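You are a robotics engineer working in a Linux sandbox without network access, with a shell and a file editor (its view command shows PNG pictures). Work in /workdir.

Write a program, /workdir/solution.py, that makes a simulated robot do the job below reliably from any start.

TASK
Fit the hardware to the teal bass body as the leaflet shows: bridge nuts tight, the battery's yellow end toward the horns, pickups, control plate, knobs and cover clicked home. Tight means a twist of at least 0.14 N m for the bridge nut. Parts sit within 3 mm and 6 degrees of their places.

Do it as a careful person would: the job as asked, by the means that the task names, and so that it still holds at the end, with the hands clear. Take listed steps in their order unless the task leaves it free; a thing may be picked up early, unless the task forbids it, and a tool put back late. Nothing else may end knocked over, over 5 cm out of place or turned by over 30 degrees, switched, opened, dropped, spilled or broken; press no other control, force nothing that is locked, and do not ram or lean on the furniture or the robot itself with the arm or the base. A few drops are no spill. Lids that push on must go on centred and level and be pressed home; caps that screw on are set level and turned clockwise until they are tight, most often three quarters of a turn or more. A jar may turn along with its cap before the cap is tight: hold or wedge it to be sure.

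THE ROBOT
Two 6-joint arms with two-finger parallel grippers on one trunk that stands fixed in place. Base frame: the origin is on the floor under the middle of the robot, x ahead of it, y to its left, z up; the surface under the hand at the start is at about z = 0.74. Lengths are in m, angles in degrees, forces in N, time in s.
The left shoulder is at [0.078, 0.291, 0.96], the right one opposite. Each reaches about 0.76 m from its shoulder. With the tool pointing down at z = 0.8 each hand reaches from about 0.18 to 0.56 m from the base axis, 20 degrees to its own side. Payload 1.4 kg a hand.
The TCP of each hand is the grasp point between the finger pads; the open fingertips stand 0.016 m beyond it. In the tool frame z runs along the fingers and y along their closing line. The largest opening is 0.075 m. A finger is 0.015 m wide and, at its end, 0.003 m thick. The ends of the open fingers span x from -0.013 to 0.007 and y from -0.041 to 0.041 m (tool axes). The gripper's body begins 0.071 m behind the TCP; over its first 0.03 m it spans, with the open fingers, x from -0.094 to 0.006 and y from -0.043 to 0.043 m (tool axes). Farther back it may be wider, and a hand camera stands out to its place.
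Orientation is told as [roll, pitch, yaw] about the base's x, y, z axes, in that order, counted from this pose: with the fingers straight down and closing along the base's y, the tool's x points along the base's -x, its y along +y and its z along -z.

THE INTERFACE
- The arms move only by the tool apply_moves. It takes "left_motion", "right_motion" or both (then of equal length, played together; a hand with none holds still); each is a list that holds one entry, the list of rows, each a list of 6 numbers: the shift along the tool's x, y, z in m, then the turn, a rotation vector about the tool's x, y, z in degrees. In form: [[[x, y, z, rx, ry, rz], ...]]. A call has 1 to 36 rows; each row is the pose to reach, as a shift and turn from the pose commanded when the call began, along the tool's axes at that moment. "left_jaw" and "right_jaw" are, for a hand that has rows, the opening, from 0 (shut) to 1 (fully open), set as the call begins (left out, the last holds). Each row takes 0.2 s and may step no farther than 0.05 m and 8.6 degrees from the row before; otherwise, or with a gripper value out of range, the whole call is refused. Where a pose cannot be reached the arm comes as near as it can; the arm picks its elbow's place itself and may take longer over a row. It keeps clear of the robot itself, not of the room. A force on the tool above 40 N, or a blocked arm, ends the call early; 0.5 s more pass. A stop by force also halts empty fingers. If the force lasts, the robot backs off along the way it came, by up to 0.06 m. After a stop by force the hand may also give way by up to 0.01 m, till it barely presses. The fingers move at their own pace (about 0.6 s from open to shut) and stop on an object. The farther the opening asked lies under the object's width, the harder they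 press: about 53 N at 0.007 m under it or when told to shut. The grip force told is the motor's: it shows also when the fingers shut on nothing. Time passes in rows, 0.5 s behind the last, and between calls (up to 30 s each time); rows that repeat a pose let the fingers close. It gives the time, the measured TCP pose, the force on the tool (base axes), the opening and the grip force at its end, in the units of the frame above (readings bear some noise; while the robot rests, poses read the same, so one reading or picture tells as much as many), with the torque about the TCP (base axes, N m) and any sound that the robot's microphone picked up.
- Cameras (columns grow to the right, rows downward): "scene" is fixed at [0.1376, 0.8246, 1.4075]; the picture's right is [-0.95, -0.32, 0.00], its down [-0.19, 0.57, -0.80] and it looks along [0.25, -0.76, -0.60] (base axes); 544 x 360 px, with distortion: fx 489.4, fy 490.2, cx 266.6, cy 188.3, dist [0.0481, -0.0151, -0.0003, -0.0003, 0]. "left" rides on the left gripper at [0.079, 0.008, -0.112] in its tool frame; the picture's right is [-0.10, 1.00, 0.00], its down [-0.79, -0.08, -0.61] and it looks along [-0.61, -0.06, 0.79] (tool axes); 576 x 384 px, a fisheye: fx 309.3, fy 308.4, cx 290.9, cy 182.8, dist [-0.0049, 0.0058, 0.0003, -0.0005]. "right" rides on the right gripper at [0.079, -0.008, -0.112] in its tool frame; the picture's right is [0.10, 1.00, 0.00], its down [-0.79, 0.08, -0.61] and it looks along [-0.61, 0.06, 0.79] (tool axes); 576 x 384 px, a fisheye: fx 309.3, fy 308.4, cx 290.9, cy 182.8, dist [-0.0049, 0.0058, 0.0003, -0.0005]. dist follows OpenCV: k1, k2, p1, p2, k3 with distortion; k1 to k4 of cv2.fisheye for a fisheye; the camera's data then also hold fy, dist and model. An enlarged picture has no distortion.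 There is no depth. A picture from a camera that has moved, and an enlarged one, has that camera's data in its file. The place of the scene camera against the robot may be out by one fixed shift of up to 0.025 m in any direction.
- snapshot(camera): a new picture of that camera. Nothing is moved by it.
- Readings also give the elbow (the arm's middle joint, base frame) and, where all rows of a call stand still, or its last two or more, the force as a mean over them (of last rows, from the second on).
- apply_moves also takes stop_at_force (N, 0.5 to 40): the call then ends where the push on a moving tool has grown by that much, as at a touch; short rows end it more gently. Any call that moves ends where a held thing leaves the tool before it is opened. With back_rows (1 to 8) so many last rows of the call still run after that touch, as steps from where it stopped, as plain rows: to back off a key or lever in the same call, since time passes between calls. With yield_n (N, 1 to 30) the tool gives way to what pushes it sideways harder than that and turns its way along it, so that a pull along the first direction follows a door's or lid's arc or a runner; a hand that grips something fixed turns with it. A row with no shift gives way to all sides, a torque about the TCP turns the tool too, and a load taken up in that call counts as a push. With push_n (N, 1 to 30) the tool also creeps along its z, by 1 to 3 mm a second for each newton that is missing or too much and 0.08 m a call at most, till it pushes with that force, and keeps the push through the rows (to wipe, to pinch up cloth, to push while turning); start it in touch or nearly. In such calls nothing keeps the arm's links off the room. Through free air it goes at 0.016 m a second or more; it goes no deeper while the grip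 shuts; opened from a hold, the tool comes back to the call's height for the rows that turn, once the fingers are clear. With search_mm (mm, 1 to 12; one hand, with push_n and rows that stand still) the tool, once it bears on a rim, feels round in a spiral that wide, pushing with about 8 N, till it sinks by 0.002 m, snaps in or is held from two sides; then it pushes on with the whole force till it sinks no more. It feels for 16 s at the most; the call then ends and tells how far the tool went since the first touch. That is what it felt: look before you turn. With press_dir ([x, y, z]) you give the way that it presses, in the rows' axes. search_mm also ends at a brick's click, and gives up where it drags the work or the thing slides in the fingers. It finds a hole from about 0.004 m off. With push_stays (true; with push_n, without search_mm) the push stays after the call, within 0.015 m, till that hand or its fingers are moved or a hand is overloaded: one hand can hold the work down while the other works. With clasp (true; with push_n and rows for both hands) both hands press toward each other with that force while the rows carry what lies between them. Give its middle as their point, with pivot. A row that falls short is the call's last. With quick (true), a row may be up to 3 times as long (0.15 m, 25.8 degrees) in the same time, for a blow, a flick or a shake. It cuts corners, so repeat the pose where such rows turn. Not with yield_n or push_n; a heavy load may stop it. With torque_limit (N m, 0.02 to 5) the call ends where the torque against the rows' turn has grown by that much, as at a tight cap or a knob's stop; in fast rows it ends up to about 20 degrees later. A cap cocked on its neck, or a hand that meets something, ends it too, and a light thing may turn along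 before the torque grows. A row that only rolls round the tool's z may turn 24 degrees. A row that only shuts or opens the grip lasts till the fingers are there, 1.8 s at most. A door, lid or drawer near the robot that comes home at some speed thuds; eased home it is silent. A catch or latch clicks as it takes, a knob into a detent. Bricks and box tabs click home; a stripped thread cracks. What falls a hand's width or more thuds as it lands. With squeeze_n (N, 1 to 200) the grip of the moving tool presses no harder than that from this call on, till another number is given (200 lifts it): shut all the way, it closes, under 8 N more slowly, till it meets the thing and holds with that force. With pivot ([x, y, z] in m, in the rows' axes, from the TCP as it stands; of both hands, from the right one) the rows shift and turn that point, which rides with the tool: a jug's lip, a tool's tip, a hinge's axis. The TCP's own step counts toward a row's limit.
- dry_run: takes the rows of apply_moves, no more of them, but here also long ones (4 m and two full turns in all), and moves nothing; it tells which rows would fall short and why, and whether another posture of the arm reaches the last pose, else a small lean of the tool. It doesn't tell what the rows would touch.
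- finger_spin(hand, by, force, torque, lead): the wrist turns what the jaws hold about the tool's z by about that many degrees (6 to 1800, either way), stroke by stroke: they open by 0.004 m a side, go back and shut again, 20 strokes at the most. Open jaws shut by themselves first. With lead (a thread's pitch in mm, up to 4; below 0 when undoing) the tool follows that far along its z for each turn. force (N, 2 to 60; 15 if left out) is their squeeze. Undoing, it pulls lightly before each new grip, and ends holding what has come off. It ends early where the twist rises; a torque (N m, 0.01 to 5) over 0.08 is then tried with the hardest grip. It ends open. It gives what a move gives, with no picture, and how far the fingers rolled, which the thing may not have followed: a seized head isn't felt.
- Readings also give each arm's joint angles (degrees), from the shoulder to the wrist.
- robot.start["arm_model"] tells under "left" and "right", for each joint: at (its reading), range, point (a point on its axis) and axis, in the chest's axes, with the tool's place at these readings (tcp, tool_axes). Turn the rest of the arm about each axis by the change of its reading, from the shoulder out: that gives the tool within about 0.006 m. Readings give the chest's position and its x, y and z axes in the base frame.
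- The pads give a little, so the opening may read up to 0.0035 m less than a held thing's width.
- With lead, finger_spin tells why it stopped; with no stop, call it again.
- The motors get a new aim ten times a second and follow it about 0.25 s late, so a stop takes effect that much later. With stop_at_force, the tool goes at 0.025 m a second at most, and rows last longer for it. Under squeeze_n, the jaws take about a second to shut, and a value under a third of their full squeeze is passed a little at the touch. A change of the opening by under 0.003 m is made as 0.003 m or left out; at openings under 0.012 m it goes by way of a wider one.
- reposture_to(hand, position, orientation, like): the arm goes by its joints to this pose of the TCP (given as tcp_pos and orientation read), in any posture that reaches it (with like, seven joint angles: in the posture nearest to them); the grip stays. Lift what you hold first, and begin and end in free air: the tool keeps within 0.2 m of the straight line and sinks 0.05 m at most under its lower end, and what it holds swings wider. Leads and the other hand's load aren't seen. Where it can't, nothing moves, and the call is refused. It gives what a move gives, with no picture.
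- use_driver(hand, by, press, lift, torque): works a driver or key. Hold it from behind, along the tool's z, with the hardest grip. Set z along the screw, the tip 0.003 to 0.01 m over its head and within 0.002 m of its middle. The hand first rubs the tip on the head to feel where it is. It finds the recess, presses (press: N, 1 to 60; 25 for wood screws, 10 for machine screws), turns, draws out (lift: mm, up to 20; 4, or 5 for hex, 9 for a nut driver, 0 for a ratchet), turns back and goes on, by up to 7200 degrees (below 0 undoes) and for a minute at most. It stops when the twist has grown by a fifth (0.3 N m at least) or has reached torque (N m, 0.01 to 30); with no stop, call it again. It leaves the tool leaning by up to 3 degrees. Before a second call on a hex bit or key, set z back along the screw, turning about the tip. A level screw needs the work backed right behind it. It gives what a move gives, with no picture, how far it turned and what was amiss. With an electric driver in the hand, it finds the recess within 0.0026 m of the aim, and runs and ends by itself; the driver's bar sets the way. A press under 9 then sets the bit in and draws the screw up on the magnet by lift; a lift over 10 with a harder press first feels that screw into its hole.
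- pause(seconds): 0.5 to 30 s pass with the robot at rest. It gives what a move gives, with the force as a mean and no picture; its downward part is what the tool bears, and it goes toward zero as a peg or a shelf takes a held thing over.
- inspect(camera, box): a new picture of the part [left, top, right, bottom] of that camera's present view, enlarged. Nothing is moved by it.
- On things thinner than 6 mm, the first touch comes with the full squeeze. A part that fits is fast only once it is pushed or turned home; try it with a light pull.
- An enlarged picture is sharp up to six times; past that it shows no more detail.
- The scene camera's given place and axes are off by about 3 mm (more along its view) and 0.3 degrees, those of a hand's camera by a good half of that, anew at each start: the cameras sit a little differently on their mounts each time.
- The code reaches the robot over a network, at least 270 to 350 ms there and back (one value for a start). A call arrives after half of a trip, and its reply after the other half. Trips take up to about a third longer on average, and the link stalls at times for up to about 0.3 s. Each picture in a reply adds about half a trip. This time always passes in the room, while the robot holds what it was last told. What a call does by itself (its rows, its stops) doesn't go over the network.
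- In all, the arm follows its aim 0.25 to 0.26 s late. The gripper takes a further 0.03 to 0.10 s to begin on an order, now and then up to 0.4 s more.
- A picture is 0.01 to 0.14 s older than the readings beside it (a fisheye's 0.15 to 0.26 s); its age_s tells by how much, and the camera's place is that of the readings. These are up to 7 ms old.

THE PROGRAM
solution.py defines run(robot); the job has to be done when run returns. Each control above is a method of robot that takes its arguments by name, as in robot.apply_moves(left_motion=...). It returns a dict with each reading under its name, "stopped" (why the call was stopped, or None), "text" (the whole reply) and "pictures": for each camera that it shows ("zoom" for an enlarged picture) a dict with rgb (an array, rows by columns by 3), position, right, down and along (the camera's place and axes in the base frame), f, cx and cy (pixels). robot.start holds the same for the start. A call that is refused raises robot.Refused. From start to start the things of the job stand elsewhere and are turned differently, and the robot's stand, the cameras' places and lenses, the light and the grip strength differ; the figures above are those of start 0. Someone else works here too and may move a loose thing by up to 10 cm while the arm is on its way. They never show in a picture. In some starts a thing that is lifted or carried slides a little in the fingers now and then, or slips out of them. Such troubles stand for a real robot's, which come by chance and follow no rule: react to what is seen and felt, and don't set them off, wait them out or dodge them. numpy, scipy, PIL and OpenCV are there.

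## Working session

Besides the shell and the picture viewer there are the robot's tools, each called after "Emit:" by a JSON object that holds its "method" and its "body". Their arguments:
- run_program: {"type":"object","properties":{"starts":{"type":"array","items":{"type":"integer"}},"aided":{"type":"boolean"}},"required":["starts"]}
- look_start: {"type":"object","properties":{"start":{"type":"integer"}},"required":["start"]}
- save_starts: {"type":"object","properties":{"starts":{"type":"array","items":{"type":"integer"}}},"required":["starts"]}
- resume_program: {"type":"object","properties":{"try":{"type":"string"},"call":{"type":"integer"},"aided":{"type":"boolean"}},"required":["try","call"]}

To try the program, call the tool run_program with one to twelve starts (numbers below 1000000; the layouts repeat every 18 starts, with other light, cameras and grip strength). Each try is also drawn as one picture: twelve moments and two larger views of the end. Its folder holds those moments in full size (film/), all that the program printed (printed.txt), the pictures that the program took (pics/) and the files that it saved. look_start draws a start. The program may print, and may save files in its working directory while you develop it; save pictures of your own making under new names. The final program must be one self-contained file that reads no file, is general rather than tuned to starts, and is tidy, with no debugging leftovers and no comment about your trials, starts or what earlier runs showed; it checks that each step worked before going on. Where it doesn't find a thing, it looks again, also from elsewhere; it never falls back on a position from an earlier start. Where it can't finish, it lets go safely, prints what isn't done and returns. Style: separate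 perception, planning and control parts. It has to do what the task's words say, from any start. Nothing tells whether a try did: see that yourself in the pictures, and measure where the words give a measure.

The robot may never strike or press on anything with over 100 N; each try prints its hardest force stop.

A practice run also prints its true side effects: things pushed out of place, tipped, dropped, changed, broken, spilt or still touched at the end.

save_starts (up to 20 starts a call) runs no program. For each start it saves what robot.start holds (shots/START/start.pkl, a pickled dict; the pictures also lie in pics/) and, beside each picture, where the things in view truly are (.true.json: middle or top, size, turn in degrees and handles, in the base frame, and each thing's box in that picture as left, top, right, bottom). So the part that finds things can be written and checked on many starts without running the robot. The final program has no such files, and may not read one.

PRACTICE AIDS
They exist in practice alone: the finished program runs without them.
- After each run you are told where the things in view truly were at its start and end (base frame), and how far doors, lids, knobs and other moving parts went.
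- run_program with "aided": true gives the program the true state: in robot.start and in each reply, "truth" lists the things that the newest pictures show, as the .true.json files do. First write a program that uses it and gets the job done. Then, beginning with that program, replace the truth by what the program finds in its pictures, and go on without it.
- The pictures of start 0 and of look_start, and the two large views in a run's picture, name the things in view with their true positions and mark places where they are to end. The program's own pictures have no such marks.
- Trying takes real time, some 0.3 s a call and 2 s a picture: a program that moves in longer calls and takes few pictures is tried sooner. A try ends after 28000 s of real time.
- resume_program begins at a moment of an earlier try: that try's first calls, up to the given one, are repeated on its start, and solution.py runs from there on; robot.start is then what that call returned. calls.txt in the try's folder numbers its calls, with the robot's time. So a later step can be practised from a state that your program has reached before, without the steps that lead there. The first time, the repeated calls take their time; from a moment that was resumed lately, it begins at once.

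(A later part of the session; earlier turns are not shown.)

```bash
cd /workdir && cat src/40_models.py src/44_parts.py
```

```text
# ======================================================================================
# Models: the hand, the bass body and its hardware
# ======================================================================================

TIP = 0.016
OPEN = 0.075

# Sections of a finger (mm): tool z, far and near edge along x, inner and outer face along y.
FINGER_SECTIONS = [(15, -6.9, 7.2, 0.1, 2.35), (-10.6, -25.2, 7.2, 0.1, 6.8),
                   (-27, -41.2, 7.2, 1.5, 13.5), (-43, -70.4, 2.3, 3.1, 23.9),
                   (-62, -95, 7, 3.1, 26)]


def finger_shape(side, sections):
    return Shape([Solid([(x, side * y, z) for z, far, near, inner, outer in pair
                         for x in (far, near) for y in (inner, outer)], "black")
                  for pair in zip(sections, sections[1:])], step=1.5, creases=0)


FINGERS = {side: finger_shape(side, FINGER_SECTIONS) for side in (1, -1)}
FINGER_ENDS = {side: finger_shape(side, FINGER_SECTIONS[:3]) for side in (1, -1)}
RAILS = Shape([Solid(brick(104, 90, -100, -61, x=-44), "black")], step=50)


def hand_solids(opening):
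    """What a hand's own camera sees of it, in the tool's frame."""
    return [(FINGERS[s], shift(0, s * opening / 2, 0)) for s in (1, -1)] + [(RAILS, np.eye(4))]


def spline(points, parts=4):
    points, count = np.array(points, float), len(points)
    run = np.r_[0, np.cumsum(np.linalg.norm(np.diff(points, axis=0), axis=1) ** 0.5)]
    at = np.interp(np.linspace(0, count - 1, parts * (count - 1) + 1), np.arange(count), run)
    return CubicSpline(run, points)(at)


# The body's frame has its origin in the top face and x toward the horns.
BODY_HEIGHT, BODY_FILLET = 0.040, 4.7
BODY_OUTLINE = spline([
    (152.4, 27.7), (146.1, 34.6), (136.7, 42.6), (136.3, 59.2), (149.7, 71.5), (170.5, 80.3),
    (190.5, 87.9), (194.1, 95), (184.1, 103.6), (159.9, 107.3), (125.2, 105.9), (90.5, 99),
    (55.1, 93.9), (19.9, 99.4), (-15.3, 111.2), (-50.3, 123.6), (-89.9, 127), (-124.6, 120.1),
    (-157.6, 97.5), (-181.6, 63.4), (-194, 19.5), (-197.4, -25), (-192.8, -64.2),
    (-175.4, -96.6), (-147.6, -120.7), (-99.8, -132.8), (-60.6, -129.8), (-20.7, -117.9),
    (19.2, -102.9), (54.9, -96.2), (90.3, -101), (119.9, -103.3), (146.9, -99.1),
    (157.3, -90.4), (150.2, -79.8), (135.6, -68.5), (123.7, -54.6), (128.3, -39.4),
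    (141.5, -31.9), (152.4, -30.7)])
NECK_POCKET = np.array([(150, 27.9), (87.5, 27.9), (84.5, 24.9), (84.5, -24.9), (87.5, -27.9),
                        (150, -27.9)])
CAVITIES = [rounded(37.2, 91.2, 3.4, -55.5), rounded(21.2, 91.2, 3.4, 24.5),
            rounded(109.2, 23.2, 4.3, -85.5, -100)]
STUDS, STUD_HEIGHT = [(-135.5, -54), (-135.5, 54)], 20.5
BOX, BOX_HEIGHT = (-75.5, 95), 8

BODY = Shape(
    [Solid(layers(circle(4.8, *stud, 12), 0, STUD_HEIGHT), "chrome") for stud in STUDS]
    + [Solid(brick(56.1, 24.7, 0, BOX_HEIGHT, 0, *BOX), "black")],
    [Mark(layers(cavity, 0), "black") for cavity in CAVITIES]
    + [Mark(layers(BODY_OUTLINE, -BODY_FILLET), "teal", 0.5, closed=False, fillet=BODY_FILLET),
       Mark(layers(NECK_POCKET, 0), weight=0.5, closed=False),
       Mark(layers(rounded(50.5, 19.1, 0, *BOX), BOX_HEIGHT), "black")], step=2.5)
BODY_BLOCK = Shape([Solid(layers(BODY_OUTLINE[::4] * 1.03, -40, 0))], step=50)


# The mat's frame has its origin in the top face, 157 mm behind the front edge, and x toward
# the leaflet. The platform is the robot's own, in the base frame.
TABLE_HEIGHT, MAT_THICKNESS = 0.74, 0.012
MAT = Shape([Solid(brick(526, 779, -12, 0, x=106))], step=6, creases=1)
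LEAFLET = Shape([Solid([(x, y, z) for x, z in ((171, 0), (321, 272), (360, 0))
                        for y in (-211, 211)])], step=6, creases=1)
SURROUNDINGS = Shape([Solid(brick(700, 500, -12, 70, x=100, y=side * 820)) for side in (1, -1)]
                     + [Solid(brick(500, 2000, -12, 270, x=630))], step=200)
PLATFORM = Shape([Solid(brick(300, 900, 820, 880))]
                 + [Solid(layers(circle(100, 60, y, 12), 880, 1000)) for y in (-300, 300)], step=200)


@dataclass(eq=False)
class Kind:
    """One sort of hardware. Its frame stands at the middle of its underside when it is fitted.

    seats: its places in the body's frame (x, y, z in mm).
    entry: how far above its seat it begins to enter (mm).
    let_go: how far above its seat it is far enough in to be let go (mm).
    grips: the ways to hold it, each a closing line, a width and points between the pads (mm).
    faces: its directions that can point up when it lies at rest.
    twins: the turns that leave it looking the same.
    """
    name: str
    shape: Shape
    seats: list
    entry: float
    let_go: float
    grips: list
    faces: list
    twins: np.ndarray
    round: bool = False

    @cached_property
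    def middle(self):
        return (self.shape.hull.min(0) + self.shape.hull.max(0)) / 2

    def seat(self, number, height=0.0):
        return shift(np.array(self.seats[number], float) * MM + height * Z)


def turns(count):
    return turn(Z, np.arange(count) * 360 / count)


def spots(diameter, xs, ys, height, material, weight):
    return [Mark(layers(circle(diameter, x, y, 12), height), material, weight)
            for x in xs for y in ys]


def underside(diameter, material):
    return Mark(layers(circle(diameter, sides=12)[::-1], 0), material, normal=(0, 0, -1))


def pickup(name, length, material, poles, x):
    shape = Shape([Solid(layers(rounded(length, 90, 3.2), 0, 31.5), material)],
                  spots(6.1, poles, STRINGS, 31.5, "spot" if material == "black" else "any", 0.7),
                  creases=0.5 if material == "black" else 0.2)
    grips = [(X, length, [(0, y, z) for y, z in ((0, 16), (0, 25), (22, 16), (22, 24))]),
             (Z, 31.5, [(0, y, 15.7) for y in (0, 22)])]
    return Kind(name, shape, [(x, 0, -20)], 20, 6, grips, [Z, -Z, X, Y], turns(2))


STRINGS = (-28.5, -9.5, 9.5, 28.5)
SHAFTS = (-40, 0, 40)

WIDE_PICKUP = pickup("wide pickup", 35.8, "black", (-8, 8), -55.5)
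SLIM_PICKUP = pickup("slim pickup", 20, "cream", (0,), 24.5)
BRIDGE = Kind(
    "bridge",
    Shape([Solid(layers(rounded(26, 130, 3.2), 0, 11), "chrome"),
           Solid(layers(rounded(35, 80, 3.2, -17.5), 0, 11), "chrome")],
          spots(7, (0,), (-54, 54), 11, "black", 2) + spots(5.8, (-26,), STRINGS, 11, "black", 2)
          + [Mark(layers(rounded(17, 15.5, 0, 0, y), 11), weight=0.5) for y in STRINGS]),
    [(-135.5, 0, 0)], STUD_HEIGHT, 3, [(X, 48, [(-11, 0, 5.5)])], [Z], turns(1))
NUT = Kind(
    "bridge nut",
    Shape([Solid(layers(circle(22), 4, 14), "black"), Solid(layers(circle(13.8), 0, 4), "black")],
          spots(6.2, (0,), (0,), 14, "black", 1) + [underside(6.8, "black")], step=1),
    [(x, y, 11) for x, y in STUDS], STUD_HEIGHT - 11, 0,
    [(Y, 22, [(0, 0, 9)])], [Z, -Z, X, -X], turns(24), round=True)
SADDLE = Kind(
    "saddle",
    Shape([Solid(brick(16, 14.6, 0, 19.2, 1.2), "brass", 1.2),
           Solid(brick(15.6, 2.4, 18, 20), "brass")], step=1, creases=0.15),
    [(-135.5, y, 5) for y in STRINGS], 6, 0,
    [(X, 16, [(0, 0, 10), (0, 0, 14)]), (Y, 14.6, [(0, 0, 10)]), (Z, 20, [(0, 0, 10)])],
    [Z, X, Y], turns(2))
PLATE = Kind(
    "control plate",
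    Shape([Solid(layers(rounded(122, 29.8, 7.7), 19.6, 22.2), "chrome"),
           Solid(layers(rounded(108, 22, 4.5), 0, 19.6), "steel")]
          + [Solid(layers(circle(5.8, x, 0, 12), 22.2, 36.2), "brass") for x in SHAFTS]),
    [(-85.5, -100, -19.6)], 19.6, 8,
    [(Y, 29.8, [(0, 0, 21)]), (X, 45.8, [(20, 0, 30)]), (Z, 22.2, [(20, 0, 11.1)])],
    [Z, unit([0, 19.6, 3.9])], turns(2))
KNOB = Kind(
    "knob",
    Shape([Solid(layers(circle(19), 0, 14.2), "black"),
           Solid(np.vstack([layers(circle(18.9 * np.cos(t)), 14.2 + 4.8 * np.sin(t))
                            for t in np.radians([0, 30, 55, 75])]), "chrome")],
          [underside(8.5, "any")], step=1),
    [(-85.5 + x, -100, 4) for x in SHAFTS], 12.6, 6,
    [(Y, 19, [(0, 0, 8)])], [Z, -Z, X, -X], turns(24), round=True)
BATTERY = Kind(
    "battery",
    Shape([Solid(brick(33.5, 17, 0, 26, 0.7, -7.25), "blue", 0.7),
           Solid(brick(11.8, 17, 0, 26, 0.7, 15.4), "yellow", 0.7)]
          + [Solid([(x, y, z + dz) for y, dz in circle(7, sides=12) for x in (21.3, 24)], "chrome")
             for z in (6.75, 19.25)], step=1.5),
    [(*BOX, -17)], 25, 12,
    [(Y, 17, [(-1, 0, 13), (-1, 0, 21)]), (X, 45.3, [(-1.35, 0, 13)]), (Z, 26, [(-1, 0, 13)])],
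    [Z, Y, -X], np.array([np.eye(4), shift(0, 0, 0.026) @ turn(X, 180)]))
COVER = Kind(
    "battery cover",
    Shape([Solid(brick(63, 31.5, 0, 12), "black")]),
    [(*BOX, 0)], 8, 4, [(Y, 31.5, [(0, 0, 6)]), (X, 63, [(0, 0, 6)])], [Z, -Z, Y], turns(2))

LEAFLET_ORDER = (WIDE_PICKUP, SLIM_PICKUP, BRIDGE, NUT, SADDLE, PLATE, KNOB, BATTERY, COVER)
```

```bash
cd /workdir && cat src/50_views.py src/54_body.py
```

```text
# ======================================================================================
# Perception: pictures, and fitting shapes to their edges
# ======================================================================================

class View:
    """A picture with its lens, the camera's place and the things known to block its sight."""

    def __init__(self, picture):
        self.rgb = np.asarray(picture["rgb"])
        self.size = np.array(self.rgb.shape[1::-1])
        u, _, v = np.linalg.svd(np.array([picture[k] for k in ("right", "down", "along")], float))
        self.pose = frame(*(u @ v), picture["position"])
        self.focal = np.array([picture["f"], picture.get("fy", picture["f"])], float)
        self.centre = np.array([picture["cx"], picture["cy"]], float)
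        self.lens, self.dist = picture.get("model"), np.array(picture.get("dist", []), float)
        self.hand = self.read = self.local = None
        self.blockers = []
        self.white = np.ones(3)
        self.cache = {}

    @property
    def eye(self):
        return self.pose[:3, 3]

    def _pixels(self, local):
        x, y, z, k = local[..., 0], local[..., 1], local[..., 2], self.dist
        if self.lens == "fisheye":
            r = np.hypot(x, y) + 1e-12
            t = np.arctan2(r, z)
            gain = t * np.polyval(np.r_[k[::-1], 1], t * t) / r
            return np.stack([x * gain, y * gain], -1) * self.focal + self.centre
        x, y = x / np.maximum(z, 1e-4), y / np.maximum(z, 1e-4)
        if self.lens:
            r = np.minimum(x * x + y * y, 1.5)
            gain = 1 + r * (k[0] + r * (k[1] + r * k[4]))
            x, y = (x * gain + 2 * k[2] * x * y + k[3] * (r + 2 * x * x),
                    y * gain + 2 * k[3] * x * y + k[2] * (r + 2 * y * y))
        return np.stack([x, y], -1) * self.focal + self.centre

    def project(self, points):
        return self._pixels((np.asarray(points, float) - self.eye) @ self.pose[:3, :3])

    def rays(self, pixels):
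        """Directions (base axes) in which these pixels look."""
        flat = (np.asarray(pixels, float) - self.centre) / self.focal
        guess = flat.copy()
        for _ in range(5):
            r = np.linalg.norm(guess, axis=-1, keepdims=True) + 1e-12
            local = np.concatenate([guess * np.sin(r) / r, np.cos(r)] if self.lens == "fisheye"
                                   else [guess, np.ones_like(r)], -1)
            guess += flat - (self._pixels(local) - self.centre) / self.focal
        return unit(local) @ self.pose[:3, :3].T

    def ground(self, pixels, height):
        """Where these pixels lie on the level at that height."""
        rays = self.rays(pixels)
        return self.eye + rays * (height - self.eye[2]) / np.minimum(rays[..., 2:], -0.05)

    def scale(self, point):
        """Pixels per metre at that point."""
        local = apply(inverse(self.pose), point)
        depth = np.linalg.norm(local) if self.lens == "fisheye" else max(local[2], 0.02)
        return self.focal[0] / depth

    def shows(self, points, border=3, blockers=()):
        pixels = self.project(points)
        seen = ((pixels > border) & (pixels < self.size - 1 - border)).all(-1)
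        mine = [(shape, self.pose @ pose, 1.5 * MM) for shape, pose in self.blockers]
        for shape, pose, margin in mine + list(blockers):
            if seen.any():
                back = inverse(pose)
                seen[seen] = ~shape.hides(apply(back, self.eye), apply(back, points[seen]), margin)
        return seen

    def clear(self):
        """The pixels that the camera's own hand does not cover."""
        if "clear" not in self.cache:
            columns, rows = (np.arange(1.5, n, 4) for n in self.size)
            far = self.eye + self.rays(np.stack(np.meshgrid(columns, rows), -1).reshape(-1, 2))
            mask = self.shows(far, 0).reshape(len(rows), -1).astype(np.uint8)
            mask = cv2.erode(mask, np.ones((3, 3), np.uint8))
            self.cache["clear"] = cv2.resize(mask, tuple(self.size.tolist())) > 0
        return self.cache["clear"]

    def smooth(self, level):
        """The picture in balanced colours, blurred for steps of 2 ** level pixels."""
        if level not in self.cache:
            image = self.rgb.astype(np.float32) * (self.white.mean() / self.white).astype("f")
            self.cache[level] = cv2.GaussianBlur(image, (0, 0), 0.55 * 2 ** level)
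        return self.cache[level]


def sample(image, pixels):
    flat = np.asarray(pixels, np.float32).reshape(-1, 2)
    count = len(flat)
    flat = np.vstack([flat, np.zeros((256 - count % 256, 2), np.float32)]).reshape(-1, 256, 2)
    values = cv2.remap(image, flat, None, cv2.INTER_LINEAR, borderMode=cv2.BORDER_REPLICATE)
    return values.reshape((-1,) + image.shape[2:])[:count].reshape(
        np.shape(pixels)[:-1] + image.shape[2:])


@dataclass
class Match:
    """Edges of a picture found across the edges of a shape: three for each sample."""
    pixels: np.ndarray
    normal: np.ndarray
    slope: np.ndarray
    offset: np.ndarray
    strength: np.ndarray
    weight: np.ndarray
    grain: float


def match_edges(view, shape, pose, span, pivot, blockers=()):
    """Search the picture within span (m) of each edge; slope is in pixels per m and radian."""
    edges = shape.edges(apply(inverse(pose), view.eye))
    points = apply(pose, edges.points)
    keep = view.shows(points, 3, blockers)
    if keep.sum() < 4:
        return None
    edges, points = edges[keep], points[keep]
    pixels = view.project(points)
    lens = np.stack([view.project(points + 1e-4 * axis) - pixels for axis in (X, Y, Z)], -1) / 1e-4
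    scale = np.median(np.linalg.norm(lens, axis=(1, 2))) / np.sqrt(2)
    along = np.einsum("nij,nj->ni", lens, edges.along @ pose[:3, :3].T)
    length = np.linalg.norm(along, axis=1)
    along = unit(along)
    normal = along[:, ::-1] * [1, -1]
    outward = np.einsum("nij,nj->ni", lens, edges.outward @ pose[:3, :3].T)
    normal *= np.where((normal * outward).sum(1, keepdims=True) < 0, -1, 1)
    push = np.einsum("ni,nij->nj", normal, lens)
    slope = np.c_[push, np.cross(points - pivot, push)]

    reach = max(3.0, span * scale)
    level = int(np.clip(np.log2(reach / 7), 0, 3))
    stride = 2 ** level
    count = int(np.ceil(reach / stride))
    steps = np.arange(-count - 2, count + 3) * stride
    sideways = np.array([-1, 0, 1]) * np.clip(shape.step * scale / 3, 1, 4)
    profile = sample(view.smooth(level), pixels[:, None, None] + steps[:, None, None]
                     * normal[:, None, None] + sideways[:, None] * along[:, None, None]).mean(2)
    change = (profile[:, 2:] - profile[:, :-2]) / 2
    size = np.linalg.norm(change, axis=2) / np.sqrt(3)
    before, here, after = size[:, :-2], size[:, 1:-1], size[:, 2:]
    floor = 1.0 + 0.022 * profile[:, 2:-2].mean(2)
    strength = here ** 2 / (here ** 2 + floor ** 2) * (0.8 + 0.2 * here / (here + 8 * floor))
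    strength *= (here >= before) & (here > after)
    strength *= np.where(np.einsum("nsc,nc->ns", change[:, 1:-1], edges.contrast) < 0, 0.15, 1)
    fine = 0.5 * (before - after) / np.minimum(before - 2 * here + after, -1e-6)
    offset = steps[2:-2] + stride * np.clip(fine, -0.5, 0.5)
    best = np.argsort(-strength * np.exp(-0.5 * (offset / reach) ** 2), 1)[:, :3]
    weight = edges.weight * np.minimum(length / scale, 1)
    return Match(pixels, normal, slope, np.take_along_axis(offset, best, 1),
                 np.take_along_axis(strength, best, 1), weight,
                 max(0.6 * stride, 0.12 * MM * scale))


@dataclass
class Fit:
    """A fitted pose, the share of its edges that the pictures bear out, and how sure it is."""
    pose: np.ndarray
    support: float = 0.0
    length: float = 0.0
    information: np.ndarray = field(default_factory=lambda: np.zeros((6, 6)))


def doubt(position, rotation, axes=np.eye(4)):
    """Information matrix of a pose known to so many mm and degrees along these axes."""
    sigma = np.r_[np.broadcast_to(position, 3) * MM, np.radians(np.broadcast_to(rotation, 3))]
    both = np.kron(np.eye(2), axes[:3, :3])
    return both @ np.diag(sigma ** -2.0) @ both.T


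def fit_shape(shape, guess, views, prior, spans, pivot=None, blockers=(), start=None):
    """Move a shape until its edges lie on those of the pictures, searching so many mm."""
    pivot = guess[:3, 3] if pivot is None else pivot

    def placed(move):
        return shift(pivot + move[:3]) @ turn(np.degrees(move[3:])) @ shift(-pivot) @ guess

    move = np.zeros(6)
    if start is not None:
        change = start @ inverse(guess)
        move = np.r_[apply(change, pivot) - pivot, np.radians(twist(change)[3:])]
    result = Fit(placed(move))
    for span in spans:
        matches = [match_edges(view, shape, placed(move), span * MM, pivot + move[:3], blockers)
                   for view in views]
        matches = [match for match in matches if match]
        if not matches:
            return Fit(placed(move))
        slope, offset, strength, weight = (np.concatenate([getattr(m, k) for m in matches])
                                           for k in ("slope", "offset", "strength", "weight"))
        grain = np.concatenate([np.full(len(m.weight), m.grain) for m in matches])
        wide = span * MM * np.linalg.norm(slope[:, :3], axis=1)
        step = np.zeros(6)
        for share in (0.6, 0.4, 0.25, 0.15, 0.1):
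            sigma = np.maximum(share * wide, 1.3 * grain)[:, None]
            miss = offset - (slope @ step)[:, None]
            odds = strength * np.exp(-0.5 * (miss / sigma) ** 2)
            belief = odds / (odds.sum(1, keepdims=True) + 0.25)
            trust = weight / (1.5 * np.maximum(grain, 0.5 * sigma[:, 0])) ** 2
            information = (slope * (trust * belief.sum(1))[:, None]).T @ slope
            pull = slope.T @ (trust * (belief * miss).sum(1)) - prior @ (move + step)
            step += np.linalg.solve(information + prior, pull)
        move += step
        miss = (offset - (slope @ step)[:, None]) / (2 * grain[:, None])
        borne = (strength * np.exp(-0.5 * miss ** 2)).max(1)
        result = Fit(placed(move), borne @ weight / weight.sum(), weight.sum() * shape.step,
                     information)
    return result


# ======================================================================================
# Perception: the bass body, and the arms' errors as measured against it
# ======================================================================================

class Grid:
    """Square cells over the workplace; rows run along the base's x."""

    LOW, HIGH = np.array([-0.3, -0.9]), np.array([1.1, 0.9])

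    def __init__(self, cell):
        self.cell = cell
        self.shape = tuple(np.round((self.HIGH - self.LOW) / cell).astype(int))

    def place(self, index):
        return self.LOW + (np.asarray(index) + 0.5) * self.cell

    def index(self, points):
        cells = ((points[..., :2] - self.LOW) / self.cell).astype(int)
        return tuple(np.clip(cells[..., k], 0, self.shape[k] - 1) for k in (0, 1))

    def points(self, height):
        places = self.place(np.stack(np.indices(self.shape), -1))
        return np.concatenate([places, np.full(self.shape + (1,), height)], -1)

    def fill(self, image, outline, value):
        cells = (outline[:, :2] - self.LOW) / self.cell - 0.5
        cv2.fillPoly(image, [np.round(cells[:, ::-1] * 16).astype(np.int32)], value, shift=4)

    def lay_out(self, view, image, height):
        """An image of that view spread over the level at this height; zero where unseen."""
        points = self.points(height)
        ahead = (points - view.eye) @ view.pose[:3, 2] > 0.03
        pixels = np.where(ahead[..., None], view.project(points), -9).astype(np.float32)
        return cv2.remap(image.astype(np.float32), pixels, None, cv2.INTER_LINEAR)


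def teal(view):
    red, green, blue = np.moveaxis(view.smooth(0) + 8, -1, 0)
    return (green > 1.15 * red) & (blue > 1.1 * red) & (blue < 1.25 * green) & (green > 40)


def spot_body(views, height):
    """The level pose at which the body's outline and cavities best match the teal in view."""
    grid, half = Grid(0.005), 50
    seen = sum(grid.lay_out(view, view.clear() * (teal(view) - 0.4), height) for view in views)
    best = (0.0, None)
    for yaw in range(0, 360, 5):
        def cells(outline):
            turned = outline * MM @ turn(Z, yaw)[:2, :2].T / grid.cell + half
            return [np.round(turned[:, ::-1] * 16).astype(np.int32)]
        pattern = np.zeros((2 * half + 1,) * 2, np.float32)
        cv2.polylines(pattern, cells(BODY_OUTLINE), True, -1, 12, shift=4)
        cv2.fillPoly(pattern, cells(BODY_OUTLINE * 1.03), 1, shift=4)
        for hollow in CAVITIES + [NECK_POCKET]:
            cv2.fillPoly(pattern, cells(hollow), -1, shift=4)
        score = cv2.matchTemplate(seen, pattern, cv2.TM_CCORR)
        if score.max() > best[0]:
            x, y = grid.place(np.array(np.unravel_index(score.argmax(), score.shape)) + half)
            best = (score.max(), shift(x, y, height) @ turn(Z, yaw))
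    return best[1]


def fit_body(views, guess, position, rotation, blockers=()):
    """Fit the body from a guess that is good to so many mm and degrees."""
    spans = [span for span in (24, 16, 12, 8, 6, 4, 3, 2) if span < 3 * position] + [1.5, 1, 1]
    return fit_shape(BODY, guess, views, doubt(position, rotation), spans, blockers=blockers)


def sight_body(views, guess, position, rotation):
    """The body in these views, from the guess or else by a search; None if it is not there."""
    def trials():
        if guess is not None:
            yield fit_body(views, guess, position, rotation)
        spot = spot_body(views[:1], TABLE_HEIGHT + MAT_THICKNESS + BODY_HEIGHT)
        if spot is not None:
            for dx, dy in ((0, 0), (1, 1), (-1, -1), (1, -1), (-1, 1)):
                yield fit_body(views, shift(dx * 0.012, dy * 0.012, 0) @ spot, 20, 4)
    return next((fit for fit in trials() if fit.support > 0.6 and fit.length > 0.35), None)


def guess_mat(body):
    """The mat as it would lie with the body in its middle and the leaflet on the far side."""
    across = body[:3, 1] * np.sign(body[0, 1]) if abs(body[0, 1]) > 0.5 else X
    return shift(body[:3, 3] - BODY_HEIGHT * Z) @ turn(Z, heading(across))


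def fit_mat(views, body):
    """The level pose at which the mat's rim and the leaflet's sides lie on the pictures."""
    guess = guess_mat(body)
    shape = Shape(MAT.solids + LEAFLET.solids, step=6, creases=1)
    fits = [fit_shape(shape, shift(dx, dy, 0) @ guess, views, doubt((40, 40, 0.1), (0.02, 0.02, 5)),
                      (16, 10, 6, 4, 3, 2, 2), blockers=[(BODY_BLOCK, body, 0.0)])
            for dx in (-0.025, 0, 0.025) for dy in (-0.025, 0, 0.025)]
    return max(fits, key=lambda fit: fit.support)


def fit_mount(views):
    """How a hand's camera truly sits, from views (in the tool's frame) of its own fingers."""
    error = np.eye(4)
    for spans in ((6, 4, 3), (2, 1.5), (1, 0.7), (0.7, 0.5)):
        prior = doubt(2.0, 0.1)
        total, pull = prior.copy(), np.zeros(6)
        for view, opening in views:
            shape = Shape([Solid((solid.corners + [0, side * opening / 2, 0]) / MM, "black")
                           for side in (1, -1) for solid in FINGER_ENDS[side].solids], step=1.5,
                          creases=0)
            fit = fit_shape(shape, np.eye(4), [view], prior, spans, start=error)
            move = twist(fit.pose) * np.repeat([1, np.pi / 180], 3)
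            total += fit.information
            pull += (fit.information + prior) @ move
        error = untwist(np.linalg.solve(total, pull) * np.repeat([1, 180 / np.pi], 3))
    return inverse(error)


@dataclass
class Sighting:
    """The body's pose in the tool's frame, how sure that is, and what the joints read then."""
    hand: str
    joints: np.ndarray
    body: np.ndarray
    information: np.ndarray


def calibrate(kinematics, sightings, body):
    """Set each arm's offsets and sag so that all sightings agree on one level body.

    Returns the body's pose and each sighting's disagreement, in standard deviations.
    """
    play = np.linalg.inv(doubt(0.6, 0.15))
    whiten = [np.linalg.cholesky(np.linalg.inv(
        4 * np.linalg.inv(s.information + doubt(50, 10)) + play)).T for s in sightings]
    height = TABLE_HEIGHT + MAT_THICKNESS + BODY_HEIGHT
    spread = np.tile(np.r_[[1.5] * 3, [2.5] * 3, [0.7] * 3], 2)

    def misses(numbers):
        pose = shift(numbers[:3] * MM) @ turn(Z, numbers[3])
        rows = np.zeros((len(sightings), 6))
        for hand, own in zip(HANDS, numbers[4:].reshape(2, 9)):
            arm = kinematics[hand]
            arm.offset, arm.sag = own[:6], own[6:]
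            mine = [k for k, s in enumerate(sightings) if s.hand == hand]
            if mine:
                q = np.array([sightings[k].joints for k in mine])
                seen = arm.forward(q + arm.error(q)) @ np.array([sightings[k].body for k in mine])
                turned = Rotation.from_matrix(seen[:, :3, :3] @ pose[:3, :3].T).as_rotvec()
                rows[mine] = np.c_[seen[:, :3, 3] - pose[:3, 3], turned]
        return pose, np.einsum("nij,nj->ni", whiten, rows)

    def residuals(numbers):
        return np.r_[misses(numbers)[1].ravel(), numbers[4:] / spread,
                     (numbers[2] - height / MM) / 0.7]

    first = np.r_[body[:3, 3] / MM, heading(body[:3, 0]),
                  np.concatenate([np.r_[kinematics[h].offset, kinematics[h].sag] for h in HANDS])]
    pose, rows = misses(least_squares(residuals, first, loss="soft_l1", f_scale=3).x)
    return pose, np.linalg.norm(rows, axis=1)
```

```bash
cd /workdir && cat src/60_terrain.py src/70_control.py src/76_bench.py
```

```text
# ======================================================================================
# Planning: room for the arm
# ======================================================================================

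class Terrain:
    """The height of what stands in each cell of the workplace."""

    GRID = Grid(0.002)

    def __init__(self, heights):
        self.heights, self.cache = heights, {}

    @classmethod
    def around(cls, mat, body):
        """The table, the mat, the leaflet, the robot's platform and the bare body."""
        table = np.full(cls.GRID.shape, mat[2, 3] - MAT_THICKNESS, np.float32)
        ground = cls(table).plus([(MAT, mat), (LEAFLET, mat), (SURROUNDINGS, mat),
                                  (PLATFORM, np.eye(4))])
        along = unit(np.gradient(BODY_OUTLINE, axis=0))
        outline = BODY_OUTLINE + BODY_FILLET * along[:, ::-1] * [1, -1]
        for points, depth in [(outline, 0)] + [(c, 0.01) for c in CAVITIES + [NECK_POCKET]]:
            cls.GRID.fill(ground.heights, apply(body, layers(points, 0) * MM), body[2, 3] - depth)
        return ground.plus([(BODY, body)])

    def plus(self, placed):
        """This terrain with some shapes standing in it."""
        heights, grid = self.heights.copy(), self.GRID
        for shape, pose in placed:
            for solid in shape.solids:
                corners, pad = apply(pose, solid.corners), solid.radius + grid.cell
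                (x0, y0), (x1, y1) = (grid.index(p) for p in (corners.min(0) - pad,
                                                              corners.max(0) + pad))
                places = grid.place(np.stack(np.mgrid[x0:x1 + 1, y0:y1 + 1], -1))
                planes = solid.planes @ inverse(pose)
                rise = np.where(np.abs(planes[:, 2]) < 1e-6, 1e-6, planes[:, 2])
                spare = 0.4 * grid.cell * np.linalg.norm(planes[:, :2], axis=1)
                levels = (spare - planes[:, 3] - places @ planes[:, :2].T) / rise
                top = np.where(rise > 0, levels, np.inf).min(-1)
                inside = top >= np.where(rise < 0, levels, -np.inf).max(-1)
                patch = heights[x0:x1 + 1, y0:y1 + 1]
                patch[inside] = np.maximum(patch, top)[inside]
        return Terrain(heights)

    def height(self, points, radius=0.0):
        """The greatest height within that radius of each point."""
        cells = round(radius / self.GRID.cell)
        if cells not in self.cache:
            pool = 1 if cells < 5 else 2 if cells < 12 else 4
            heights = cv2.dilate(self.heights, np.ones((pool, pool), np.uint8), anchor=(0, 0))
            disc = cv2.getStructuringElement(cv2.MORPH_ELLIPSE, (2 * (cells // pool) + 1,) * 2)
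            self.cache[cells] = Grid(pool * self.GRID.cell), cv2.dilate(heights[::pool, ::pool], disc)
        grid, heights = self.cache[cells]
        return heights[grid.index(points)]

    def clears(self, points, radius, rise=None):
        """Whether all points of each set keep that far from the terrain, sideways and upward."""
        return (points[..., 2] - self.height(points, radius)
                > (radius if rise is None else rise)).all(-1)

    def hides(self, eyes, points):
        """Whether the terrain stands in the way from an eye to a point."""
        share = np.linspace(0.17, 0.95, 22)[:, None] ** 2
        way = points[..., None, :] + (eyes - points)[..., None, :] * share
        return (way[..., 2] < self.height(way) - 0.002).any(-1)

    def level_room(self, height):
        """For each cell, how far the ground around it stays level at that height."""
        level = (np.abs(self.heights - height) < 0.001).astype(np.uint8)
        return cv2.distanceTransform(level, cv2.DIST_L2, 5) * self.GRID.cell


def dotted(corners, spacing):
    """Points along a line through these corners (mm)."""
    return MM * np.vstack([np.linspace(a, b, 2 + int(np.linalg.norm(np.subtract(b, a)) / spacing))
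                           for a, b in zip(corners, corners[1:])])


FINGER_END = np.vstack([dotted([(7, top, -10), (7, tip, 16), (-7, tip, 16), (-25, top, -10)], 4)
                        for tip, top in ((0, 0), (2.4, 6.8))]
                       + [dotted([(0, 3, 12), (-9, 6.8, -10)], 5)])
FINGER_ROOT = np.vstack([dotted([(7, y2, -60), (7, y1, -27), (7, y0, -12), (-27, y0, -12),
                                 (-41, y1, -27), (-70, y2, -41), (-95, y2, -44)], 9)
                         for y0, y1, y2 in ((0, 1, 3), (7, 13.5, 24))])
HAND_BLOCK = np.vstack([dotted([(7, 45, z), (7, -45, z), (-95, -45, z), (-95, 45, z), (7, 45, z)],
                               14) for z in (-60, -82)])
CAMERA_STALK = dotted([(85, 0, -121), (0, 0, -125)], 20)
HAND_MOTOR = dotted([(-44, 0, -105), (-44, 0, -180)], 25)


def finger_points(tools, points, opening):
    half = np.asarray(opening, float).reshape(-1, 1, 1) / 2 * tools[:, None, :3, 1]
    return np.concatenate([apply(tools, points) + half,
                           apply(tools, points * [1, -1, 1]) - half], 1)


def hand_fits(terrain, tools, opening, margin=0.0):
    """Whether the hand is clear at each of these poses; the fingertips may come very near."""
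    opening = np.broadcast_to(opening, len(tools))
    fits = np.ones(len(tools), bool)
    for points, on_finger, radius, rise in (
            (CAMERA_STALK, False, 0.02, 0.02), (HAND_MOTOR, False, 0.038, 0.035),
            (FINGER_END, True, 0.002, 0.0012), (FINGER_ROOT, True, 0.006, 0.004),
            (HAND_BLOCK, False, 0.008, 0.006)):
        placed = (finger_points(tools[fits], points, opening[fits]) if on_finger
                  else apply(tools[fits], points))
        fits[fits] = terrain.clears(placed, radius + margin, rise + margin)
    return fits


def arm_fits(terrain, arm, q, opening, margin=0.0, load=None):
    """Whether the arm can stand at each of these true angles, clear of everything."""
    fits = arm.slack(q) > 2
    elbow, wrist, palm, tools = arm.links(q[fits])
    share = np.linspace(0, 1, 6)[:, None]
    fore = wrist[:, None, :3, 3] * (1 - share) + elbow[:, None, :3, 3] * share
    motor = apply(palm, np.array([(-0.065, 0, 0), (-0.03, 0, 0), (0, 0, -0.035)]))
    free = terrain.clears(np.concatenate([fore, motor], 1), 0.038 + margin)
    upper = elbow[:, None, :3, 3] * share + arm.base * (1 - share)
    outliers = apply(tools, np.array([CAMERA_STALK[0], (0, 0, 0), (-0.09, 0, -0.06)]))
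    free &= np.linalg.norm(upper[:, :, None] - outliers[:, None], axis=-1).min((1, 2)) > 0.08
    if load is not None:
        free &= terrain.clears(apply(tools, load), 0.004 + margin, margin)
    free[free] = hand_fits(terrain, tools[free], np.broadcast_to(opening, len(q))[fits][free],
                           margin)
    fits[fits] = free
    return fits


def between(first, last, step=2.0):
    return np.linspace(first, last, 2 + int(np.abs(last - first).max() / step))


def plan_route(terrain, arm, start, goal, opening, load=None, margin=0.012):
    """Angles by which the arm passes from start to goal; near either end it may come closer."""
    ends = arm.forward(np.array([start, goal]))

    def free(first, last):
        q = between(first, last, 1.5)
        away = np.min([np.abs(q - end).max(1) for end in (start, goal)], 0)
        return (arm_fits(terrain, arm, q[away > 8], opening, margin, load).all()
                and arm_fits(terrain, arm, q[(away > 2) & (away <= 8)], opening, 0, load).all())

    if free(start, goal):
        return [start, goal]
    rng = np.random.default_rng(0)
    stops = []
    for end, q in zip(ends, (start, goal)):
        inward = unit((arm.base - end[:3, 3]) * [1, 1, 0])
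        moves = np.array([up * Z + back * inward for up in (0.03, 0.06, 0.1, 0.15)
                          for back in (0, 0.05, -0.05)])
        moves = np.vstack([moves, -np.outer((0.04, 0.08), end[:3, 2])])
        raised = arm.solve(shift(moves) @ end)
        stops.append([q] + [r for r in raised[arm_fits(terrain, arm, raised, opening, margin, load)]
                            if free(q, r)])
    ways = [[start, a, b, goal] for a in stops[0] for b in stops[1]]
    for spread in (0, 15, 30):
        if spread:
            ways = [[start, a, (a + b) / 2 + rng.normal([0, -10, 0, 0, 0, 0], spread), b, goal]
                    for a, b in ([ends[rng.integers(len(ends))] for ends in stops]
                                 for _ in range(120))]
        for way in sorted(ways, key=lambda way: np.linalg.norm(np.diff(way, axis=0), axis=1).sum()):
            if all(free(a, b) for a, b in zip(way[1:-2], way[2:-1])):
                return way
    raise Trouble("no clear way for the arm")


def travel(first, last):
    return np.abs((last - first) * [1, 1, 1, 0.7, 0.7, 0.4]).max(-1) / 100


def sight_options(terrain, arm, lens, targets, distances, margin, rng, count=2500):
    """Random postures that aim the hand's camera at the targets, and what each shows of them.

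    The lens is a view of the open hand's camera, placed in the tool's frame.
    """
    aims = targets[rng.integers(len(targets), size=(3, count))].mean(0)
    lean = turn(Z, rng.uniform(0, 360, count)) @ turn(X, 50 * np.sqrt(rng.random(count)))
    aside = turn(Y, rng.normal(0, 8, count)) @ turn(X, rng.uniform(-20, -6, count))
    cameras = (shift(aims) @ lean @ shift(0, 0, rng.uniform(*distances, count)) @ DOWN
               @ turn(Z, rng.uniform(0, 360, count)) @ aside)
    q = arm.solve(cameras @ inverse(lens.pose))
    keep = (arm.slack(q) > 6) & arm_fits(terrain, arm, q, OPEN, margin)
    q, cameras = q[keep][:400], cameras[keep][:400]
    pixels = lens.project(apply(lens.pose @ inverse(cameras), targets))
    shown = ((pixels > 12) & (pixels < lens.size - 12)).all(-1)
    column, row = np.clip(pixels, 0, lens.size - 1).astype(int).transpose(2, 0, 1)
    eyes = cameras[:, None, :3, 3]
    shown &= lens.clear()[row, column] & ~terrain.hides(eyes, targets[None])
    return q, shown, eyes - targets


# ======================================================================================
# Control: one arm with its hand and camera
# ======================================================================================

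class Link:
    """The robot, and its latest readings."""

    def __init__(self, robot):
        self.robot, self.readings = robot, robot.start

    def call(self, control, **arguments):
        try:
            reply = getattr(self.robot, control)(**arguments)
        except self.robot.Refused as refusal:
            raise Trouble(f"{control} was refused: {refusal}") from None
        if "left_tcp_pos" in reply:
            self.readings = reply
        return reply


class Arm:
    """Moves are given as true poses or angles, and sent as steps from what the arm reads."""

    def __init__(self, link, hand):
        self.link, self.hand = link, hand
        self.kinematics = Kinematics(link.robot.start, hand)
        self.mount, self.white = np.eye(4), np.ones(3)
        self.load = None
        self.lens = None
        self.first = link.robot.start["pictures"][hand]
        self.set_mount(np.eye(4))

    def reading(self, name):
        return np.array(self.link.readings[f"{self.hand}_{name}"], float)

    @property
    def read(self):
        pose = shift(self.reading("tcp_pos"))
        pose[:3, :3] = Rotation.from_euler("xyz", self.reading("orientation"), True).as_matrix()
        return pose @ DOWN

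    @property
    def angles(self):
        q = self.kinematics.solve(self.read)
        if not np.isfinite(q).all():
            q = np.delete(self.reading("joint angles"), 2)
        return q + self.kinematics.error(q)

    @property
    def tool(self):
        return self.kinematics.forward(self.angles)

    @property
    def opening(self):
        return float(self.reading("width"))

    def set_mount(self, mount):
        """Take over how the camera truly sits, against the place that is told for it."""
        start, self.link.readings = self.link.readings, self.link.robot.start
        self.mount = mount
        self.lens = self.view(self.first)
        self.lens.pose = self.lens.local
        self.link.readings = start

    def view(self, picture):
        view = View(picture)
        view.hand, view.read, view.white = self.hand, self.read, self.white
        view.local = self.mount @ inverse(view.read) @ view.pose
        view.pose = self.tool @ view.local
        view.blockers = [(shape, inverse(view.local) @ pose)
                         for shape, pose in hand_solids(self.opening)]
        return view

    def snapshot(self):
        return self.view(self.link.call("snapshot", camera=self.hand)["pictures"][self.hand])

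    def enlarge(self, points, border=0.0):
        """An enlarged picture of these points and so much around them."""
        tool = self.tool
        local = apply(inverse(tool), points)
        pixels = self.lens.project(local)
        low, high, size = pixels.min(0), pixels.max(0), self.lens.size
        half = 0.55 * (high - low).max() + border * self.lens.scale(local.mean(0))
        half = int(np.clip(half, size[0] / 12, size[1] / 2 - 2))
        x, y = np.clip((low + high) / 2, half, size - half - 1).astype(int).tolist()
        reply = self.link.call("inspect", camera=self.hand,
                               box=[x - half, y - half, x + half, y + half])
        return self.view(reply["pictures"]["zoom"])

    def send(self, rows, opening=None, **options):
        if opening is not None:
            options[f"{self.hand}_jaw"] = float(np.clip(opening / OPEN, 0, 1))
        motion = [np.round(rows, 6).tolist()]
        return self.link.call("apply_moves", **{f"{self.hand}_motion": motion}, **options)

    def rest(self, rows=1, opening=None, **options):
        return self.send(np.zeros((rows, 6)), opening, **options)

    def follow(self, way, stride=0.04, sweep=7.0, settle=1, **options):
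        """Pass through a close sequence of true angles, in rows of at most that size."""
        poses = self.kinematics.read_pose(np.asarray(way))
        if not np.isfinite(poses).all():
            raise Trouble("a pose is out of reach")
        cost = [max(d / stride, a / sweep) for d, a in map(gap, poses, poses[1:])]
        run = np.r_[0, np.cumsum(cost)] + np.arange(len(poses)) * 1e-9
        marks = np.linspace(0, run[-1], 1 + int(np.ceil(run[-1])))[1:]
        q = np.stack([np.interp(marks, run, column) for column in np.transpose(way)], -1)
        origin, poses = self.read, list(self.kinematics.read_pose(q))
        while True:
            count = next((k for k, pose in enumerate(poses)
                          if k >= 36 - settle or gap(origin, pose)[1] > 150), len(poses))
            rows = [twist(inverse(origin) @ pose) for pose in poses[:count]]
            origin, poses = poses[count - 1], poses[count:]
            reply = self.send(rows + rows[-1:] * (0 if poses else settle), **options)
            if reply["stopped"] or not poses:
                return reply

    def glide(self, target, **options):
        """Move the tool straight to this pose."""
        start = self.tool
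        move = twist(inverse(start) @ target)
        count = 2 + int(max(np.linalg.norm(move[:3]) / 0.01, np.linalg.norm(move[3:]) / 3))
        poses = np.array([start @ untwist(share * move) for share in np.linspace(0, 1, count)])
        return self.follow(self.kinematics.solve(poses), **options)

    def settle_at(self, target, within=0.0007, tries=3):
        """Correct the pose until the readings tell that the tool is there."""
        for _ in range(tries):
            distance, turned = gap(self.tool, target)
            if distance < within and turned < within * 500:
                break
            self.glide(target, settle=2)

    def go(self, terrain, goal, opening=None, margin=0.012):
        """Travel to these true angles, clear of the terrain."""
        if opening is not None and abs(opening - self.opening) > 0.004:
            self.rest(2, opening)
        way = plan_route(terrain, self.kinematics, self.angles, goal, self.opening, self.load,
                         margin)
        reply = self.follow(np.vstack([between(a, b) for a, b in zip(way, way[1:])]), settle=2)
        if reply["stopped"]:
            raise Trouble(f"the {self.hand} arm was stopped: {reply['stopped']}")


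# ======================================================================================
# Control: looking over the workplace
# ======================================================================================

PARKED = np.array([-50.0, -10, 115, 75, 90, 0])


class Bench:
    """What is known of the workplace, and the moves that find it out."""

    def __init__(self, robot):
        self.link = Link(robot)
        self.arms = {hand: Arm(self.link, hand) for hand in HANDS}
        self.rng = np.random.default_rng(0)
        self.body = self.mat = self.bare = None
        self.loose, self.fitted = [], []
        self.clutter = None
        self.terrains = {}

    def settle(self, body, mat):
        self.body, self.mat, self.bare = body, mat, Terrain.around(mat, body)

    def terrain(self):
        return self.bare

    def use(self, hand, margin=0.012):
        """That arm, with the other one out of its way."""
        for other in self.arms.values():
            if other.hand != hand and np.abs(other.angles - PARKED).max() > 12:
                other.go(self.terrain(), PARKED, margin=margin)
        return self.arms[hand]

    def find_body(self):
        """A first place for the body: from the first pictures, or else by looking around."""
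        for arm in self.arms.values():
            fit = sight_body([arm.view(arm.first)], None, 0, 0)
            if fit:
                return fit.pose
        level = Terrain(np.full(Terrain.GRID.shape, TABLE_HEIGHT + 0.12, np.float32))
        self.bare = level.plus([(PLATFORM, np.eye(4))])
        for hand, reach, inward in product(HANDS, (0.25, 0.33), (45, 10)):
            arm = self.use(hand)
            out = turn(Z, -arm.kinematics.side * inward)
            tool = shift(arm.kinematics.base + 0.03 * Z) @ out @ shift(reach, 0, 0) @ DOWN
            arm.go(self.bare, arm.kinematics.solve(tool), OPEN)
            fit = sight_body([arm.snapshot()], None, 0, 0)
            if fit:
                return fit.pose
        raise Trouble("the bass body is not to be seen")

    def measure_mount(self, arm):
        views = []
        for opening in (0.025, OPEN):
            arm.rest(4, opening)
            view = arm.enlarge(apply(arm.tool, [(0, y, 0) for y in (-0.04, 0.04)]))
            view.pose, view.blockers = view.local, []
            views.append((view, arm.opening))
        arm.set_mount(fit_mount(views) @ arm.mount)

    def sight_from_afar(self, arm, postures):
        """Look at the body from a posture that is unlike the earlier ones."""
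        margin = 0.03 if len(postures) > 1 else 0.05
        targets = apply(self.body, BODY.point[::20])
        q, shown, _ = sight_options(self.bare, arm.kinematics, arm.lens, targets, (0.2, 0.34),
                                    margin, self.rng)
        if not len(q):
            raise Trouble("the body is out of the arm's sight")
        unlike = np.min([np.linalg.norm((q - p) * [0.3, 1, 1, 1, 1, 0.5], axis=1)
                         for p in postures], 0) if postures else 100 - 30 * travel(arm.angles, q)
        arm.go(self.bare, q[np.argmax(unlike * np.minimum(shown.mean(1), 0.75) ** 3)], OPEN, margin)
        if not postures:
            self.measure_mount(arm)
        postures.append(arm.angles)
        view = arm.snapshot()
        return view, sight_body([view], self.body, *((15, 4) if len(postures) < 3 else (4, 1)))

    def calibrate(self, looks=7):
        """Measure both arms' errors against the body, and find the mat."""
        kinematics = {hand: arm.kinematics for hand, arm in self.arms.items()}
        sightings, views = [], []
        for hand in HANDS:
            arm, postures = self.use(hand, 0.04), []
            for _ in range(looks):
                view, fit = self.sight_from_afar(arm, postures)
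                if fit:
                    tool = arm.tool
                    sightings.append(Sighting(hand, arm.kinematics.solve(view.read),
                                              inverse(tool) @ fit.pose, fit.information))
                    views.append((view, inverse(fit.pose) @ view.pose))
                    body, misses = calibrate(kinematics, sightings, self.body)
                    self.settle(body, guess_mat(body))
        self.sightings, self.misses = sightings, misses
        for view, against_body in views:
            view.pose = self.body @ against_body
        self.cal_views = [view for view, _ in views]
        self.matfit = fit_mat(self.cal_views, self.body)
        self.settle(self.body, self.matfit.pose)
```

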